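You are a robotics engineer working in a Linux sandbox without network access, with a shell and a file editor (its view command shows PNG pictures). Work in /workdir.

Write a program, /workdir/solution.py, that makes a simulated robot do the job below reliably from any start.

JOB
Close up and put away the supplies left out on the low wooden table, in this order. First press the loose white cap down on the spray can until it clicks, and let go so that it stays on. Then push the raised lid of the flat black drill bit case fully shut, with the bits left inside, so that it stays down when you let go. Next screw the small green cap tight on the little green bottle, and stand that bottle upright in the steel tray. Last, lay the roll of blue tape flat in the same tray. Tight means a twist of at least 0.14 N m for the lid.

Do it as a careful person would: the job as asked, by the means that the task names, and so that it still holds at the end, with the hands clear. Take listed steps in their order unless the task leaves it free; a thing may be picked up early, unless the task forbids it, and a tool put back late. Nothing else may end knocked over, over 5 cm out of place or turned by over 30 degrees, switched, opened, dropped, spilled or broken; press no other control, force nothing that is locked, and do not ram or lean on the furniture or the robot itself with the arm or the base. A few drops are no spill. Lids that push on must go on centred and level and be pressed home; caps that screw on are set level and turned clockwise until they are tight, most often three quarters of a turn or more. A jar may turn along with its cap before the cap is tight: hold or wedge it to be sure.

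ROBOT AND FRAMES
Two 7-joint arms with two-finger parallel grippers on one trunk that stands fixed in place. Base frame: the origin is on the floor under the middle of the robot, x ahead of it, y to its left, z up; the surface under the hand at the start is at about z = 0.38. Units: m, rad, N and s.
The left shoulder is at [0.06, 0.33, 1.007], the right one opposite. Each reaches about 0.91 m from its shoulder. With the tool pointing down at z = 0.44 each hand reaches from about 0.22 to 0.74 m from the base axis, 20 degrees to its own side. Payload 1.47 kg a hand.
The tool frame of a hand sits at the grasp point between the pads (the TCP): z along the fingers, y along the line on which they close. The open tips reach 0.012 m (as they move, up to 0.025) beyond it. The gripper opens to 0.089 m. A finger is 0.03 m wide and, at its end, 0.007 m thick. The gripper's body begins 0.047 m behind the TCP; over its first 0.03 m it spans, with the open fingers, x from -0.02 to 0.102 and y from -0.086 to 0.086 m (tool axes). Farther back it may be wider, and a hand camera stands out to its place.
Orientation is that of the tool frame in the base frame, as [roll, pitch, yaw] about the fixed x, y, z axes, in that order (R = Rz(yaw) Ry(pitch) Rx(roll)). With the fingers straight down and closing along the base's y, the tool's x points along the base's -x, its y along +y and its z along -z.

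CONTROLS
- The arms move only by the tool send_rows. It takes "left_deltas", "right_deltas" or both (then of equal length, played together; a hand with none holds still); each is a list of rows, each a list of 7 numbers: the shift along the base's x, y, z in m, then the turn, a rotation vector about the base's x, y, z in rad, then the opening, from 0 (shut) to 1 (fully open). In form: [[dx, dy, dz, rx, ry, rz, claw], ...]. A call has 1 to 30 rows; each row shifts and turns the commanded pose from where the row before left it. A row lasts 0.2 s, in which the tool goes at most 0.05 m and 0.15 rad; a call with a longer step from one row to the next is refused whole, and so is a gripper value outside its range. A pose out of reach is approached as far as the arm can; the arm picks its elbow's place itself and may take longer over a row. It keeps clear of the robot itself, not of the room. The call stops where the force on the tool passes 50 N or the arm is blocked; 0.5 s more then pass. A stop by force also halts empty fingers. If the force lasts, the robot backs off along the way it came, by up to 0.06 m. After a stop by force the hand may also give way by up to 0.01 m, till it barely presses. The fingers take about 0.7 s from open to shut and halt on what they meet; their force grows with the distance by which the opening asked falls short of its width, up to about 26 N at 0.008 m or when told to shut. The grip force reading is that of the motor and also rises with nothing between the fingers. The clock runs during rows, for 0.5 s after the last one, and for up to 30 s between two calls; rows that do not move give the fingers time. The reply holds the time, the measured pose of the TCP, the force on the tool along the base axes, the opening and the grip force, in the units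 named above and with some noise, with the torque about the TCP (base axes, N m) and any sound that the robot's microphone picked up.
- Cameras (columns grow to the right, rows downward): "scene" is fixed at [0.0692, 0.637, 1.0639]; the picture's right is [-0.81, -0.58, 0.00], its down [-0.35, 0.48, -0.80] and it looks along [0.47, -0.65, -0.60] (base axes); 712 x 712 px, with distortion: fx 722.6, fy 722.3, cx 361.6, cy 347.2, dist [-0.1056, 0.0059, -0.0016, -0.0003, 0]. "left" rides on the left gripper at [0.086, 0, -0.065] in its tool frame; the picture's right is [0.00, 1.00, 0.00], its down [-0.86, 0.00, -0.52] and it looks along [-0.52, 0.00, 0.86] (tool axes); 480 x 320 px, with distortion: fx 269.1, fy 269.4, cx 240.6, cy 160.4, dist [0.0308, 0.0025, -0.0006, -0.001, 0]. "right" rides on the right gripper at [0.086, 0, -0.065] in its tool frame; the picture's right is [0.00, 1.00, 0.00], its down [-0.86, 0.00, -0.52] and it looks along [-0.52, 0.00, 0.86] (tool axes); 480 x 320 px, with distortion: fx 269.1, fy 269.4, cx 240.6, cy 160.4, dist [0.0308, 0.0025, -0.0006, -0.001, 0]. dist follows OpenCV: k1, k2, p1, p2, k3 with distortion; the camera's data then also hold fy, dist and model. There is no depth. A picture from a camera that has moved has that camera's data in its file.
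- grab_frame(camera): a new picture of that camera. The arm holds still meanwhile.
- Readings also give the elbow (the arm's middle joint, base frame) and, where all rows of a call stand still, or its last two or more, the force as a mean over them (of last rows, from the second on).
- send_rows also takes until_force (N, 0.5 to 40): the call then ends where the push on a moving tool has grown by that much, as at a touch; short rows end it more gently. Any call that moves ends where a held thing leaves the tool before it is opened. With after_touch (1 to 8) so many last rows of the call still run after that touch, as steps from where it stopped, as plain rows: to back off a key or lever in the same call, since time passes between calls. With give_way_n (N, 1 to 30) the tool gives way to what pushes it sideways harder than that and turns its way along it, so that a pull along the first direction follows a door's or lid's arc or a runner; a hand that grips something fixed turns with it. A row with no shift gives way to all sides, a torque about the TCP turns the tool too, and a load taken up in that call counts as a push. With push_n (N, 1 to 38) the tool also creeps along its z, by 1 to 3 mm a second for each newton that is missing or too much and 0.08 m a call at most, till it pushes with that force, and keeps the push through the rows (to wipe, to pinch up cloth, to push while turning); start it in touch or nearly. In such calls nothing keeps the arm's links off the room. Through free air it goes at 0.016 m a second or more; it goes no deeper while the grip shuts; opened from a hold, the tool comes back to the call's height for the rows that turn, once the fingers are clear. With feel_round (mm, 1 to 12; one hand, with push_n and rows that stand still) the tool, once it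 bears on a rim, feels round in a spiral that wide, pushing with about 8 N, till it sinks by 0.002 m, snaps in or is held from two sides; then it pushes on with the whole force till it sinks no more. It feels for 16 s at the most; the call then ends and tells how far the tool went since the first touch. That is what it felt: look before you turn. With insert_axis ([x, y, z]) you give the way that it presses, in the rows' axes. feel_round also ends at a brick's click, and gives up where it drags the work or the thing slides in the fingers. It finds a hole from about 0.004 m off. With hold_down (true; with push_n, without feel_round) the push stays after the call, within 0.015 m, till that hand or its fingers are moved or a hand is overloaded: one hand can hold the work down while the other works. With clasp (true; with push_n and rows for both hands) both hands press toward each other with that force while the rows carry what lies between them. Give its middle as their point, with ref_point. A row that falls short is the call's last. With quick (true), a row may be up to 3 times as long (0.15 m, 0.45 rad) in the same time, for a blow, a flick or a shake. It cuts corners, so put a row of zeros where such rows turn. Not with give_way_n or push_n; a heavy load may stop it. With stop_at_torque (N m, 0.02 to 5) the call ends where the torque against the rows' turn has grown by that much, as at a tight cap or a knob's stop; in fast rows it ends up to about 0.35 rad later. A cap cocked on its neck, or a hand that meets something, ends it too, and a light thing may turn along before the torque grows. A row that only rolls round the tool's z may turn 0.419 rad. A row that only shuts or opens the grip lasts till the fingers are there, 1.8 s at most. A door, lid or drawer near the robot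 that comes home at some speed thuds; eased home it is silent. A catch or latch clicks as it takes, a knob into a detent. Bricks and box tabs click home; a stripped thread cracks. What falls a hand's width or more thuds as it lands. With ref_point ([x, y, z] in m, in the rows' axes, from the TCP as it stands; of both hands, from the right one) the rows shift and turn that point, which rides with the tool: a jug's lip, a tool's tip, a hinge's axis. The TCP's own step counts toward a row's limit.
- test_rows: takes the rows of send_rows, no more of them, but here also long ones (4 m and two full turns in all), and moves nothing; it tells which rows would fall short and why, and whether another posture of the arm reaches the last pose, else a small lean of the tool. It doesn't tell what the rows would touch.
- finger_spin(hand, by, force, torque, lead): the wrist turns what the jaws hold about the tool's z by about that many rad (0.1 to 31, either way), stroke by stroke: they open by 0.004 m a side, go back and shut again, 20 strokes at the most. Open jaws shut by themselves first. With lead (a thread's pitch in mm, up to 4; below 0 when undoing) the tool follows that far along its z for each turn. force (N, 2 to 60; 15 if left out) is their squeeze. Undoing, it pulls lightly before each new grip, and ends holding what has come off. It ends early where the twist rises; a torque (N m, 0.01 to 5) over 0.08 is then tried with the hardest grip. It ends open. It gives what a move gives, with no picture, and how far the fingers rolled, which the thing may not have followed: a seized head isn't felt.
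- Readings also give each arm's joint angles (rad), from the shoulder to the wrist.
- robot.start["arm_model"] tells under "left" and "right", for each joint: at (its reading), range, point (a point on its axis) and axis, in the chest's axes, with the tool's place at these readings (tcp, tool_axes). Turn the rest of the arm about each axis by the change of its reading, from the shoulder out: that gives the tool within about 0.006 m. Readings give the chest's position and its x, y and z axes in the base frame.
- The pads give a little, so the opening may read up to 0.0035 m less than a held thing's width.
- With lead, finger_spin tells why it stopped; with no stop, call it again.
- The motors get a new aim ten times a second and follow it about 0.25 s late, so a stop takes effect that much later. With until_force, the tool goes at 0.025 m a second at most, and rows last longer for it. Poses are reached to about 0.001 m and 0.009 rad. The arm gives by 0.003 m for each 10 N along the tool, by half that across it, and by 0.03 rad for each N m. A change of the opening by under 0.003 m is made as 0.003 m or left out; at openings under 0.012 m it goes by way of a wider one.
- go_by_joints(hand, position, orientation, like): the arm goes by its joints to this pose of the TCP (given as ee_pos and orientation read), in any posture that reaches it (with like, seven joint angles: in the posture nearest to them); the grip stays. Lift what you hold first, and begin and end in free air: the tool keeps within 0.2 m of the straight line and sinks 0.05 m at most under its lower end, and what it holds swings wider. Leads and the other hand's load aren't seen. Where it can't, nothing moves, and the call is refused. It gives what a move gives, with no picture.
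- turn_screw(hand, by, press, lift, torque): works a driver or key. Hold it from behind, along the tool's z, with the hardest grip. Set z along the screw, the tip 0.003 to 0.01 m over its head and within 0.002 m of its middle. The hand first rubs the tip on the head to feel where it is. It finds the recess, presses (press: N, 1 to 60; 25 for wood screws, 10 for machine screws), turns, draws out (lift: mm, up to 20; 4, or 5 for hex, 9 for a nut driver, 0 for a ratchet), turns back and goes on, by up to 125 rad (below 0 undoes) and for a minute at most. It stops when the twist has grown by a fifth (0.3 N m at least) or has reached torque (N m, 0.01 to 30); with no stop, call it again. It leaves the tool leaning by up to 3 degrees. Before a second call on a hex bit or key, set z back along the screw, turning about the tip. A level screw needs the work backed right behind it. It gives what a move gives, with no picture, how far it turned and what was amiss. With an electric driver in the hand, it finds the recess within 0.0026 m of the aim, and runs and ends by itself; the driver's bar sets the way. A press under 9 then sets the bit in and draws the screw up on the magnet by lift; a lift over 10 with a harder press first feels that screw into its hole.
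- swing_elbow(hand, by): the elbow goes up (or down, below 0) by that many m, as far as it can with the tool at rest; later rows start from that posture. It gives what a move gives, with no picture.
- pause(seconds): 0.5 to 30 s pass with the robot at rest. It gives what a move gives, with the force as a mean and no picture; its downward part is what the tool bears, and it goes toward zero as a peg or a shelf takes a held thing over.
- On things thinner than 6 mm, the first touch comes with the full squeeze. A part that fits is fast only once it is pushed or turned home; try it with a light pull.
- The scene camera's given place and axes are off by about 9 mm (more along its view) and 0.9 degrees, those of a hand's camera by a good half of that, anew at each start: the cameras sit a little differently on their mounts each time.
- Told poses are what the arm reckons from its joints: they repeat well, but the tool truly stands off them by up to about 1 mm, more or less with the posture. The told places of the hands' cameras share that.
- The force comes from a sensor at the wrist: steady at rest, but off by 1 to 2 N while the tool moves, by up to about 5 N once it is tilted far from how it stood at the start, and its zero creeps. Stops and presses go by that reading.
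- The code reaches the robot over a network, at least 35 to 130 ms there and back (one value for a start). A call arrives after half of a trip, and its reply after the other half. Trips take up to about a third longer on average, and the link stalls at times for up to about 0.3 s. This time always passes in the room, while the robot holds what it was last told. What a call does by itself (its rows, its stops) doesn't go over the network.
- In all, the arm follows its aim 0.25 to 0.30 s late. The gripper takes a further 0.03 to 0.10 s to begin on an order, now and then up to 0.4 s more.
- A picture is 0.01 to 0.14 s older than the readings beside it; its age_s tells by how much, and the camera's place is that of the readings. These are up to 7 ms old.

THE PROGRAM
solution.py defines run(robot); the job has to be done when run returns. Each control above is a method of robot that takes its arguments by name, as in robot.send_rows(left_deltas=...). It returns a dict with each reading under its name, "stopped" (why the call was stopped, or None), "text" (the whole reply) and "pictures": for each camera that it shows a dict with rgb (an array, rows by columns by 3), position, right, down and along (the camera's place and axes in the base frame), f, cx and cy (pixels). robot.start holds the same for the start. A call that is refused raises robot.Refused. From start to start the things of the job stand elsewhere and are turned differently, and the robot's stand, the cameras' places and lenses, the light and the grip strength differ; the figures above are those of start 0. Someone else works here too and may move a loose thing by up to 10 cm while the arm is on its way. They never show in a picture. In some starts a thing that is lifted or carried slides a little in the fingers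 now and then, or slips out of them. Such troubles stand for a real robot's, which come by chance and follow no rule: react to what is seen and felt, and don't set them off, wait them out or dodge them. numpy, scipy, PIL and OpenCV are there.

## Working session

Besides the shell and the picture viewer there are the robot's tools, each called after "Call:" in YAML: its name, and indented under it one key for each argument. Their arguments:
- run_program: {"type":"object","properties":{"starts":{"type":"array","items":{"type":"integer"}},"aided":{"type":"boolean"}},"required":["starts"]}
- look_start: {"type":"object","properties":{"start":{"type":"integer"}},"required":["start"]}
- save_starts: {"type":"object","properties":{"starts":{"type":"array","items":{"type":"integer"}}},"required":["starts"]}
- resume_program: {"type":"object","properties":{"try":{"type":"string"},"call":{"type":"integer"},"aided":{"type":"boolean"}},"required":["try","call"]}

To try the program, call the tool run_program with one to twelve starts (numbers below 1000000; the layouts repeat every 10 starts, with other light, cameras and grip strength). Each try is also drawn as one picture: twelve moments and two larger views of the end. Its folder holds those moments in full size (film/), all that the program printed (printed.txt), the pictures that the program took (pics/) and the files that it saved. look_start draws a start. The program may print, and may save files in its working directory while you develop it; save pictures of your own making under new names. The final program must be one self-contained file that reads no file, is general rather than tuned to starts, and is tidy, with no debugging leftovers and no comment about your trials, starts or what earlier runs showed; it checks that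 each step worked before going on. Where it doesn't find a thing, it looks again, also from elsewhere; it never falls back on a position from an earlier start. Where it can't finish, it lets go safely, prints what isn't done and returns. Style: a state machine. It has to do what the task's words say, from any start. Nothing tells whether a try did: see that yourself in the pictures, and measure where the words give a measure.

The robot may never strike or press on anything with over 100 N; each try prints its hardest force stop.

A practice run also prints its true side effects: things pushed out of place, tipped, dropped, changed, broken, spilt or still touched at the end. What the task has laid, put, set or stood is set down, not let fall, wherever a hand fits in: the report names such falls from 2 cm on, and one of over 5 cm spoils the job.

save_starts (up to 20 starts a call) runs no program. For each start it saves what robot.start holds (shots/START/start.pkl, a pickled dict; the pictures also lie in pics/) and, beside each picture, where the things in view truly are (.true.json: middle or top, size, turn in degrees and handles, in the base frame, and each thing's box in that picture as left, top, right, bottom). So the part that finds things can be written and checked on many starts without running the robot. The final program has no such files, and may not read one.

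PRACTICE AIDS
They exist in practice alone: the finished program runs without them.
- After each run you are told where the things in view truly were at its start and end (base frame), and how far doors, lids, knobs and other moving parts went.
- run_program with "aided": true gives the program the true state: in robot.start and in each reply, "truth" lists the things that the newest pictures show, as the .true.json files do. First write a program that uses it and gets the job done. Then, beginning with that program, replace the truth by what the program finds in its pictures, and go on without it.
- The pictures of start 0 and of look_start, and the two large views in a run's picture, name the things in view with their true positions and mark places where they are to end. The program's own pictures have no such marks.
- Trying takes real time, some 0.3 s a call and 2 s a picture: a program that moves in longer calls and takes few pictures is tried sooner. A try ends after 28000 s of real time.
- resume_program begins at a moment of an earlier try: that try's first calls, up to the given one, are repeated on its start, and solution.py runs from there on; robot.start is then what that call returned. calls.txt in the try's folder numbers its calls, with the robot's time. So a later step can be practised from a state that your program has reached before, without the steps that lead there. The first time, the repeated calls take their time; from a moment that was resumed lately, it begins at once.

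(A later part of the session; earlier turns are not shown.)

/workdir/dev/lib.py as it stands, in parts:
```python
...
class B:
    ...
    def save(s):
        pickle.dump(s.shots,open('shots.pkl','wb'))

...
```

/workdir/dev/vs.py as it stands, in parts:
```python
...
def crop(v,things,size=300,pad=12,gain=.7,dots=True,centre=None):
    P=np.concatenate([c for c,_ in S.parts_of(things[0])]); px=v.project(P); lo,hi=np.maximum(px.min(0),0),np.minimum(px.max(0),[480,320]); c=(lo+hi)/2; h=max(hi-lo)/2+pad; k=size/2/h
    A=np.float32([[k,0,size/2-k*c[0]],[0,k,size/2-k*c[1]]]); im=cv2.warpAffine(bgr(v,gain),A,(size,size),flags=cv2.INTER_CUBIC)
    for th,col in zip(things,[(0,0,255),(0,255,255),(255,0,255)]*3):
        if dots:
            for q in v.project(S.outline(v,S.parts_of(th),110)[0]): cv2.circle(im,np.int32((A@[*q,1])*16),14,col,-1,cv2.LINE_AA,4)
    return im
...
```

```bash
cd /workdir; sed -n "1650,2060p" solution.py | head -c 29800; tail -60 runs/059_start420/calls.txt | head -5
```

```text
        self.look_round()
        return self.next_step()

    def turning_options(self, arm, load):
        """Options for setting down a load that the left hand has turned back, or is to turn back next.

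        That hand can lean far backward only with its wrist over the table and turned a good quarter of the way round.
        """
        spots, yaws = self.room.spots(0.025), yaws_of(arm.side)[::2]
        spots = spots[self.room.free_radius(spots, [load.name]) > RADIUS[load.name] + 0.01]
        points = spots + foot_height(load.name, load.fallen) * UP
        paths = self.placings(arm, load, points, 0.03, yaws)
        ends, outward = paths[:, -1], bearing('left', paths[:, -1])
        twists = wrap(ends[:, 3] + np.pi * (load.fallen < 0) - outward - 2.6) + 2.6
        beyond = wrist_centre(arm.side, ends) @ heading(self.room.wall[0] + QUARTER) - self.room.left_end
        extra = np.where((ends[:, 4] < -LEAN) & ((np.abs(twists - 1.85) > 0.5) | (beyond > -0.03)), np.inf, 0.0)
        if load.fallen:
            depth = self.room.wall[1] - ends[:, :3] @ heading(self.room.wall[0])
            extra += 150 * np.clip(depth - TABLE_DEPTH + 0.09, 0, None)
            again = grasp_of(load.name, LEAN, load.closed, abs(load.fallen))
            grasps = again.pose_at(np.repeat(points, len(yaws), 0), outward + twists)
            extra += np.minimum(self.room.cost('left', descent(grasps, 0.07, 0.0), FULL, [load.name]), 25.0)
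        paths = np.concatenate([moved(paths[:, :1], tilt=max(-ends[0, 4], 0.0)), paths], 1)
        return self.options(arm, paths, load.release, extra=extra, load=load)

    def set_upright(self):
        """Turns a fallen thing back by quarter turns: the hand leans one way to take it, the other to set it down."""
        def turned_back(arm, load):
            return self.turning_options(arm, replace(load, fallen=load.fallen - 1))

        name = next(name for name, thing in self.things.items() if thing.fallen)
        for _ in range(6):
            try:
                arm = self.take(name, turned_back, [self.left], [LEAN])
                arm.load.fallen -= 1
            except NoWay:
                arm = self.take(name, self.turning_options)
            self.set_on_table(arm, self.turning_options)
            if not self.things[name].fallen:
                return self.next_step()
        raise Setback(f'the {name} cannot be set upright')

    def can_options(self, arm, load):
        paths = self.placings(arm, load, self.things[CAN].at + CAP_SEAT[CAN] * UP, 0.06)
        return self.options(arm, paths, FULL, [CAN], load=load)

    def fetch_white_cap(self):
        self.fetch(WHITE_CAP, self.can_options)
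        return State.FIT_WHITE_CAP

    def put_on(self, arm, body, plan, clearance, settle):
        """Lowers the cap in hand till it sits on its can or bottle; `settle` helps it if it stays too high."""
        name = arm.load.name
        for _ in range(3):
            _, path = self.approach(body, plan)
            seat = TABLE + CAP_SEAT[body]
            if self.lower(arm, np.append(self.things[body].at[:2], seat), path[0, 3], clearance, body):
                if settle(arm.foot[2] - seat):
                    return
            arm.go(moved(arm.aim, up=max(0.0, path[0, 2] - arm.aim[2])))
        raise Setback(f'the {name} does not come down on the {body}')

    def fit_white_cap(self):
        """Sets the cap on the can, presses it till it snaps, lets go and sees that it stays."""
        arm = next(arm for arm in self.arms if arm.load)
        self.put_on(arm, CAN, lambda: self.can_options(arm, arm.load), 0.04, lambda height: abs(height) < 0.009)
        self.felt_shut[CAN] = self.press(arm, 17.0, 0.014)
        arm.grip(FULL)
        self.things[CAN].closed = True
        arm.go(moved(arm.aim, up=0.07))
        if not self.sight.find(CAN, [self.sight.look(arm)]) or not self.things[CAN].closed:
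            self.felt_shut[CAN] = False
            raise Setback('the white cap did not stay on the can')
        return self.next_step()

    def press(self, arm, force, depth):
        """Presses down by steps till it snaps or the force is reached, and eases off. Returns whether it snapped."""
        rest, start = arm.read('contact_force')[2], arm.aim[2]
        while not self.link.snapped and start - arm.aim[2] < depth and arm.read('contact_force')[2] - rest < force:
            arm.nudge(up=-0.002)
        snapped = self.link.snapped
        arm.nudge(up=max(arm.pose[2] - arm.aim[2], 0.0), rows=2)
        return snapped

    def press_white_cap(self):
        """Presses home, with shut fingers, a cap that is on the can but was not heard to snap."""
        top = CAP_SEAT[CAN] + HEIGHT[WHITE_CAP]

        def plan():
            options = []
            for arm, tilt in itertools.product(self.arms, TILTS):
                tips = pose_of(self.things[CAN].at + UP * (top + 0.015 * np.sin(tilt)), yaws_of(arm.side), tilt)
                tips = moved(drawn_back(tips, tip_length(0.0)), 0.012 * np.sign(tilt) * heading(tips[:, 3]))
                options += self.options(arm, descent(tips, 0.05, 0.0), FULL, [CAN])
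            return options

        arm, path = self.approach(CAN, plan)
        arm.grip(0.0)
        if arm.feel(moved(path[-1], up=-0.006)):
            snapped = self.press(arm, 30.0, 0.024)
            self.felt_shut[CAN] = snapped or arm.pose[2] - path[-1, 2] < 0.0015
        arm.go(path[0])
        arm.grip(FULL)
        if not self.felt_shut[CAN]:
            raise Setback('the white cap does not go home')
        return self.next_step()

    def lid_options(self):
        """Paths that begin over the case, come down behind its lid and sweep the lid shut."""
        case, options = self.things[CASE], []
        back = heading(case.yaw)
        angles = np.radians([90, 90, 90, 70, 50, 30, 15, 0])[:, None]
        lid = case.at + CASE_SIZE[0] * back + (CASE_SIZE[2] + 0.005) * UP
        lid = lid + 0.044 * (np.sin(angles) * UP - np.cos(angles) * back) + (0.012 + 0.004 * np.sin(angles)) * back
        lid[:2] += (0.018 - 0.056 * min(np.cos(case.lid), 0.0)) * back
        lid[0] += 0.06 * UP
        lid[-1] = lid[-2] * [1, 1, 0] + (TABLE + 0.0255) * UP
        for arm, tilt, aside in itertools.product(self.arms, TILTS[:4], (-0.035, 0.0, 0.035)):
            yaws = yaws_of(arm.side)[:, None]
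            sweep = pose_of(lid + aside * heading(case.yaw + np.pi / 2) + 0.015 * np.sin(tilt) * UP, yaws, tilt)
            sweep = drawn_back(sweep, tip_length(0.0))
            above = drawn_back(pose_of(case.at + CASE_SIZE[2] * UP, yaws, tilt), 0.135)
            extra = 0.5 * np.abs(np.sin(yaws[:, 0] - case.yaw)) + 15 * abs(aside)
            extra += self.room.cost(arm.side, above, FULL, [CASE])
            paths = np.concatenate([above, (above + sweep[:, :1]) / 2, sweep], 1)
            options += self.options(arm, paths, 0.0, [CASE], extra)
        return options

    def shut_case(self):
        """Sweeps the lid over, presses it down, and checks it by its height and by sight."""
        arm, (above, _, over, behind, *arc, shut) = self.approach(CASE, self.lid_options)
        arm.grip(0.0)
        arm.go(over)
        if arm.feel(behind):
            arm.go(over)
            raise Setback('something is in the way behind the lid')
        arm.feel(*arc, force=8.0)
        touched = arm.feel(moved(shut, up=-0.006))
        if touched:
            self.press(arm, 10.0, 0.012)
        self.felt_shut[CASE] = touched and -0.004 < arm.pose[2] - shut[2] < 0.002
        arm.go(moved(arm.aim, up=0.06), above)
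        arm.grip(FULL)
        if not (self.sight.find(CASE, [self.sight.look(arm)]) and self.things[CASE].closed and self.felt_shut[CASE]):
            raise Setback('the lid of the case is not down')
        return self.next_step()

    def holds(self, spots, margin, worst=np.inf):
        """Yields spots, and paths to them, at which the right hand can hold the bottle while the left one screws."""
        rows = np.array([[*spot, bearing('right', spot) + off_line, tilt] for spot in spots
                         for off_line in np.arange(-0.9, -0.25, 0.075) for tilt in (0.87, 0.96)])
        spot, yaw, tilt = rows[:, :3], rows[:, 3], rows[:, 4]
        cost = 4 * np.abs(apart(spot, SHOULDER['right']) - 0.54)
        cost += np.abs(yaw - bearing('right', spot) + 0.5) + 4 * (0.96 - tilt)
        cost += self.room.cost('right', hold_path(spot, yaw, tilt), FULL, [BOTTLE])
        cost += self.room.cost('left', screw_path(spot, yaw), 0.04, [BOTTLE, GREEN_CAP, 'right'])
        if GREEN_CAP in self.things:
            cost += 60 * np.clip(0.12 - apart(spot, self.things[GREEN_CAP].at), 0, None)
        cost += sum(10 * (apart(spot, other) < 0.03) for other in self.awkward)
        for i in np.argsort(cost)[:300]:
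            if cost[i] >= worst:
                return
            hold = hold_path(spot[i], yaw[i], tilt[i])
            joints = self.hold_posture(spot[i], hold, margin)
            if joints is not None:
                yield spot[i], hold, joints

    def hold_posture(self, spot, hold, margin):
        """The right arm's joints at the start of a hold that leaves the left arm room to screw, or None."""
        left, right = self.arms
        aside, strokes = aside_of(hold), screw_path(spot, hold[-1, 3])
        ready = [left.home, self.room.parking['left'], moved(aside, up=0.13), aside]
        trail, screwer = left.trail(left.chain.straight(left.home), ready, self.room)
        if trail is not None:
            joints = left.chain.swung(trail[-1], aside, ELBOW_OUT)
            _, screwer = left.trail(joints, [aside, moved(strokes[0], up=0.06), *strokes], self.room)
        for third in () if screwer is None else HOLDER_ELBOWS:
            trail, holder = right.trail(right.chain.slanted(hold[0], third), hold, self.room)
            if trail is not None and min(right.chain.margins(trail).min(), trail[:, 5].min()) > margin:
                gap = min(link_gap(screwer, holder[-1]).min(), right.gap_by_joints(trail[0], self.room))
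                if gap > 0.02 + margin / 15:
                    return trail[0]
        return None

    def spot_to_hold(self, spots, margin=0.22, worst=np.inf):
        """The best of these spots at which the bottle can be held in more than one way, or None."""
        ways = collections.Counter()
        for spot, _, _ in self.holds(spots, margin, worst):
            ways[tuple(spot)] += 1
            if ways[tuple(spot)] == 2:
                return tuple(spot)
        return None

    def stage_bottle(self):
        """Brings bottle and cap to where the two hands can work on them."""
        closed = self.things[BOTTLE].closed
        if not closed:
            paths = self.placings(self.left, grasp_of(GREEN_CAP, 0.0), self.things[GREEN_CAP].at, 0.07)
            if self.room.cost('left', paths, 0.05, [GREEN_CAP]).min() > 8:
                self.shift(GREEN_CAP, self.easy_spots(GREEN_CAP, [self.left]))
        if self.room.in_tray(BOTTLE) or not self.spot_to_hold([self.things[BOTTLE].at], worst=5.0):
            self.shift(BOTTLE, self.new_spot_to_hold())
        return State.HOLD_BOTTLE if closed else State.FETCH_GREEN_CAP

    def new_spot_to_hold(self):
        for spacing, margin in ((0.02, 0.22), (0.012, 0.22), (0.012, 0.13)):
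            spots = self.room.spots(spacing)
            spot = self.spot_to_hold(spots[self.room.free_radius(spots, [BOTTLE]) > RADIUS[BOTTLE] + 0.015], margin)
            if spot:
                return np.array(spot)
        raise Setback('there is no room to hold the bottle')

    def fetch_green_cap(self):
        self.take(GREEN_CAP, lambda arm, load: [(0.0, arm, arm.home[None])], [self.left], [0.0])
        return State.HOLD_BOTTLE

    def hold_bottle(self):
        """Takes the standing bottle by its body with the right hand, and gets the left one ready to screw."""
        arm, bottle = self.right, self.things[BOTTLE]
        self.unwind(*self.arms)
        self.park(self.left)
        _, path, joints = next(itertools.chain(self.holds([bottle.at], 0.2), self.holds([bottle.at], 0.08)), [None] * 3)
        self.awkward.append(bottle.at)
        if path is None:
            raise Setback('the bottle cannot be held where it stands')
        arm.take_up(path[0], joints)
        self.hold = path
        for pose in self.hold[1:3]:
            arm.go(pose)
            if not self.sight.confirm(BOTTLE, self.sight.look(arm), 0.012):
                raise Setback('the bottle is not where it stood')
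            self.things[BOTTLE] = bottle
        if arm.feel(*self.hold[3:], force=5.0):
            raise Setback('the holding hand met something')
        arm.settle(self.hold[-1])
        if abs(arm.grip(0.0) - 2 * RADIUS[BOTTLE]) > 0.005:
            raise Setback('the bottle is not between the fingers')
        self.awkward.pop()
        self.sight.faint.add(BOTTLE)
        if not self.travel(self.left, [aside_of(self.hold)]):
            raise Setback('the screwing hand cannot get ready')
        self.left.swing(ELBOW_OUT)
        return State.SEAT_GREEN_CAP if self.left.load else State.TIGHTEN

    def let_bottle_go(self):
        left, right = self.arms
        if left.pose[2] < 0.7 and self.travel(left, [aside_of(self.hold)]):
            left.swing(ELBOW_UP)
        self.park(left)
        path, self.hold = self.hold, None
        self.sight.faint.discard(BOTTLE)
        right.grip(FULL)
        right.go(*[pose for pose in path[-2::-1] if pose[2] > right.pose[2]])
        right.straighten()
        self.unwind(left)

    def neck_options(self):
        return [(0.0, self.left, screw_path(self.things[BOTTLE].at, self.hold[-1, 3]))]

    def seat_green_cap(self):
        """Lowers the cap on the neck; where it lands on the rim, it feels round till it sinks."""
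        def settle(height):
            if 0.004 < height < 0.014:
                arm.nudge(rows=2, push_n=8, feel_round=4)
            return abs(arm.foot[2] - TABLE - CAP_SEAT[BOTTLE]) < 0.004

        arm = self.left
        self.put_on(arm, BOTTLE, self.neck_options, 0.02, settle)
        self.things[BOTTLE].at = np.append(arm.foot[:2], TABLE)
        self.things[BOTTLE].closed, self.felt_shut[BOTTLE], self.screwed = True, False, 0.0
        arm.grip(0.04)
        return State.TIGHTEN

    def tighten(self):
        """Turns the cap clockwise, stroke by stroke, till the wrist feels the twist of a tight cap."""
        arm = self.left
        path = screw_path(self.things[BOTTLE].at, self.hold[-1, 3])
        if apart(arm.pose, path[0]) > 0.01:
            _, path = self.approach(BOTTLE, self.neck_options)
            arm.grip(0.04)
        start, twist = path[1], 0.0
        for _ in range(14):
            sunk = 0.0025 * min(self.screwed / 4.7, 1.0)
            arm.settle(moved(start, up=-0.0005 - sunk))
            rest = arm.read('torque')[2]
            if abs(arm.grip(0.0) - 2 * RADIUS[GREEN_CAP]) > 0.003:
                raise Setback('the green cap is not between the fingers')
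            stopped = twist > 0.08 or arm.nudge(-0.0004, -2 * STROKE, 8, stop_at_torque=0.13)
            twist = arm.read('torque')[2] - rest
            while (stopped or twist > 0.08) and twist < TIGHT and start[3] - arm.pose[3] < 2 * STROKE + 0.1:
                arm.nudge(yaw=-0.04)
                twist = arm.read('torque')[2] - rest
            self.screwed += start[3] - arm.pose[3]
            arm.grip(0.04)
            if twist >= TIGHT:
                break
        else:
            raise Setback('the green cap does not get tight')
        if self.screwed < 2.5:
            raise Setback('the green cap is cocked')
        self.felt_shut[BOTTLE] = True
        arm.go(moved(arm.aim, up=0.07))
        self.let_bottle_go()
        return self.next_step()

    def tray_points(self, name):
        """Places on the tray's floor for a thing, clear of the walls and of what lies there."""
        tray = self.things[TRAY]
        x, y = np.subtract(TRAY_FLOOR[:2], RADIUS[name] + 0.005)
        inward = np.arange(4 if name == TAPE else 1) * 0.004
        across = np.linspace(-y, y, 5) if name == TAPE else [-y / 2, 0.0, y / 2]
        local = grid(np.outer([-1, 1], np.subtract(x, inward)).ravel(), across, [TRAY_FLOOR[2]])
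        return tray.at + local @ turned(tray.yaw).T

    def tray_options(self, arm, load, points, extra):
        paths = self.placings(arm, load, points, 0.04)
        return self.options(arm, paths, load.release, (), np.repeat(extra, len(paths) // len(points)), load)

    def room_for_tape(self, point):
        """What it would cost to lay the tape in the tray with the bottle standing on this point."""
        bottle = self.things.get(BOTTLE)
        self.things[BOTTLE] = Thing(BOTTLE, point, closed=True)
        points = self.tray_points(TAPE)
        points = points[apart(points, point) > 0.06]
        load, extra = grasp_of(TAPE, 0.0), np.zeros(len(points))
        cost = min(self.tray_options(arm, load, points, extra)[0][0] for arm in self.arms)
        self.things.pop(BOTTLE)
        if bottle:
            self.things[BOTTLE] = bottle
        return min(cost, 50.0)

    def stow(self, name):
        """Takes a thing and sets it on the tray's floor, on another place if something is in the way."""
        def choices():
            points = self.tray_points(name)
            if name == TAPE:
                points = points[apart(points, self.things[BOTTLE].at) > 0.055]
                if not (len(points) and self.room.in_tray(BOTTLE)):
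                    raise Setback('the tray is not where it stood')
            extra = np.array([0.0 if name == TAPE else self.room_for_tape(point) for point in points])
            return points, extra + sum(30 * np.exp(-apart(points, point) / 0.008) for point in blocked)

        blocked = []
        places = choices()
        arm = self.fetch(name, lambda arm, load: self.tray_options(arm, load, *places))
        for _ in range(3):
            _, path = self.approach(TRAY, lambda: self.tray_options(arm, arm.load, *choices()))
            if self.set_down(arm, path, TRAY):
                if not self.room.in_tray(name):
                    raise Setback(f'the {name} is not in the tray')
                return self.next_step()
            blocked.append(arm.foot)
        raise Setback(f'the {name} does not come down on the floor of the tray')

    def stow_bottle(self):
        return self.stow(BOTTLE)

    def stow_tape(self):
        room_left = (apart(self.tray_points(TAPE), self.things[BOTTLE].at) > 0.06).any()
        return self.stow(TAPE) if room_left else State.STOW_BOTTLE

    def check(self):
        """Looks over the whole table once more, with the hands clear of it."""
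        self.unwind()
        self.look_round()
        if self.open_steps():
            raise Setback(self.open_steps()[0][1])
        print('the job is done')
        return State.END

    def free_hands(self):
        """Lets go of the bottle, sets down what is held, and parks both hands open."""
        for arm in self.arms:
            if not arm.load and not (arm is self.right and self.hold is not None):
                arm.grip(max(arm.width, arm.read('opening') + 0.012))
        if self.hold is not None:
            self.let_bottle_go()
        for arm in self.arms:
            if arm.load:
                spots = self.free_spots(arm.load.name, [max(arm.pose[0], 0.42), arm.pose[1]])
                self.set_on_table(arm, partial(self.table_options, spots=spots))
        for arm in self.arms:
            self.park(arm)
            arm.grip(FULL)

    def recover(self):
        self.free_hands()
        return State.SURVEY

    def let_down_here(self):
        """Lowers what is still in a hand straight down till something bears it, and lets go."""
        for arm in self.arms:
            if arm.load and arm.feel(moved(arm.aim, up=TABLE - 0.01 - arm.foot[2]), force=3.0):
                arm.grip(arm.load.release)
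                arm.go(moved(arm.aim, up=0.08))

    def give_up(self):
        for letting_go in (self.free_hands, self.let_down_here):
            try:
                letting_go()
            except TROUBLES as setback:
                print(f'  setback: {setback}')
        for _, words in self.open_steps():
            print(f'not done: {words}')
        return State.END


def run(robot):
    Job(robot).run()
254 353.5 s grab_frame
255 354.6 s send_rows
256 354.7 s grab_frame
257 355.2 s test_rows
258 356.1 s send_rows
```

```bash
cd /workdir; cat > dev/ends.py <<'E'
import sys, glob
from PIL import Image, ImageDraw
run=sys.argv[1]
ds=sorted(glob.glob(f'/workdir/runs/{run}_start*'))
M=Image.new('RGB',(4*400,3*400))
for i,d in enumerate(ds):
    im=Image.open(d+'/film.png').convert('RGB').crop((120,600,520,1000))
    last=Image.open(sorted(glob.glob(d+'/film/*.png'))[-1]).convert('RGB')
    w,h=last.size
    im=last.crop((int(.05*w),int(.2*h),int(.85*w),h)).resize((400,400))
    ImageDraw.Draw(im).text((4,4),d.split('_')[-1],fill=(255,0,0))
    M.paste(im,((i%4)*400,(i//4)*400))
M.save('/workdir/pics/ends.png')
E
python3 dev/ends.py 059; cmp solution.py runs/059_start431/solution.py && echo same
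```

```text
same
```

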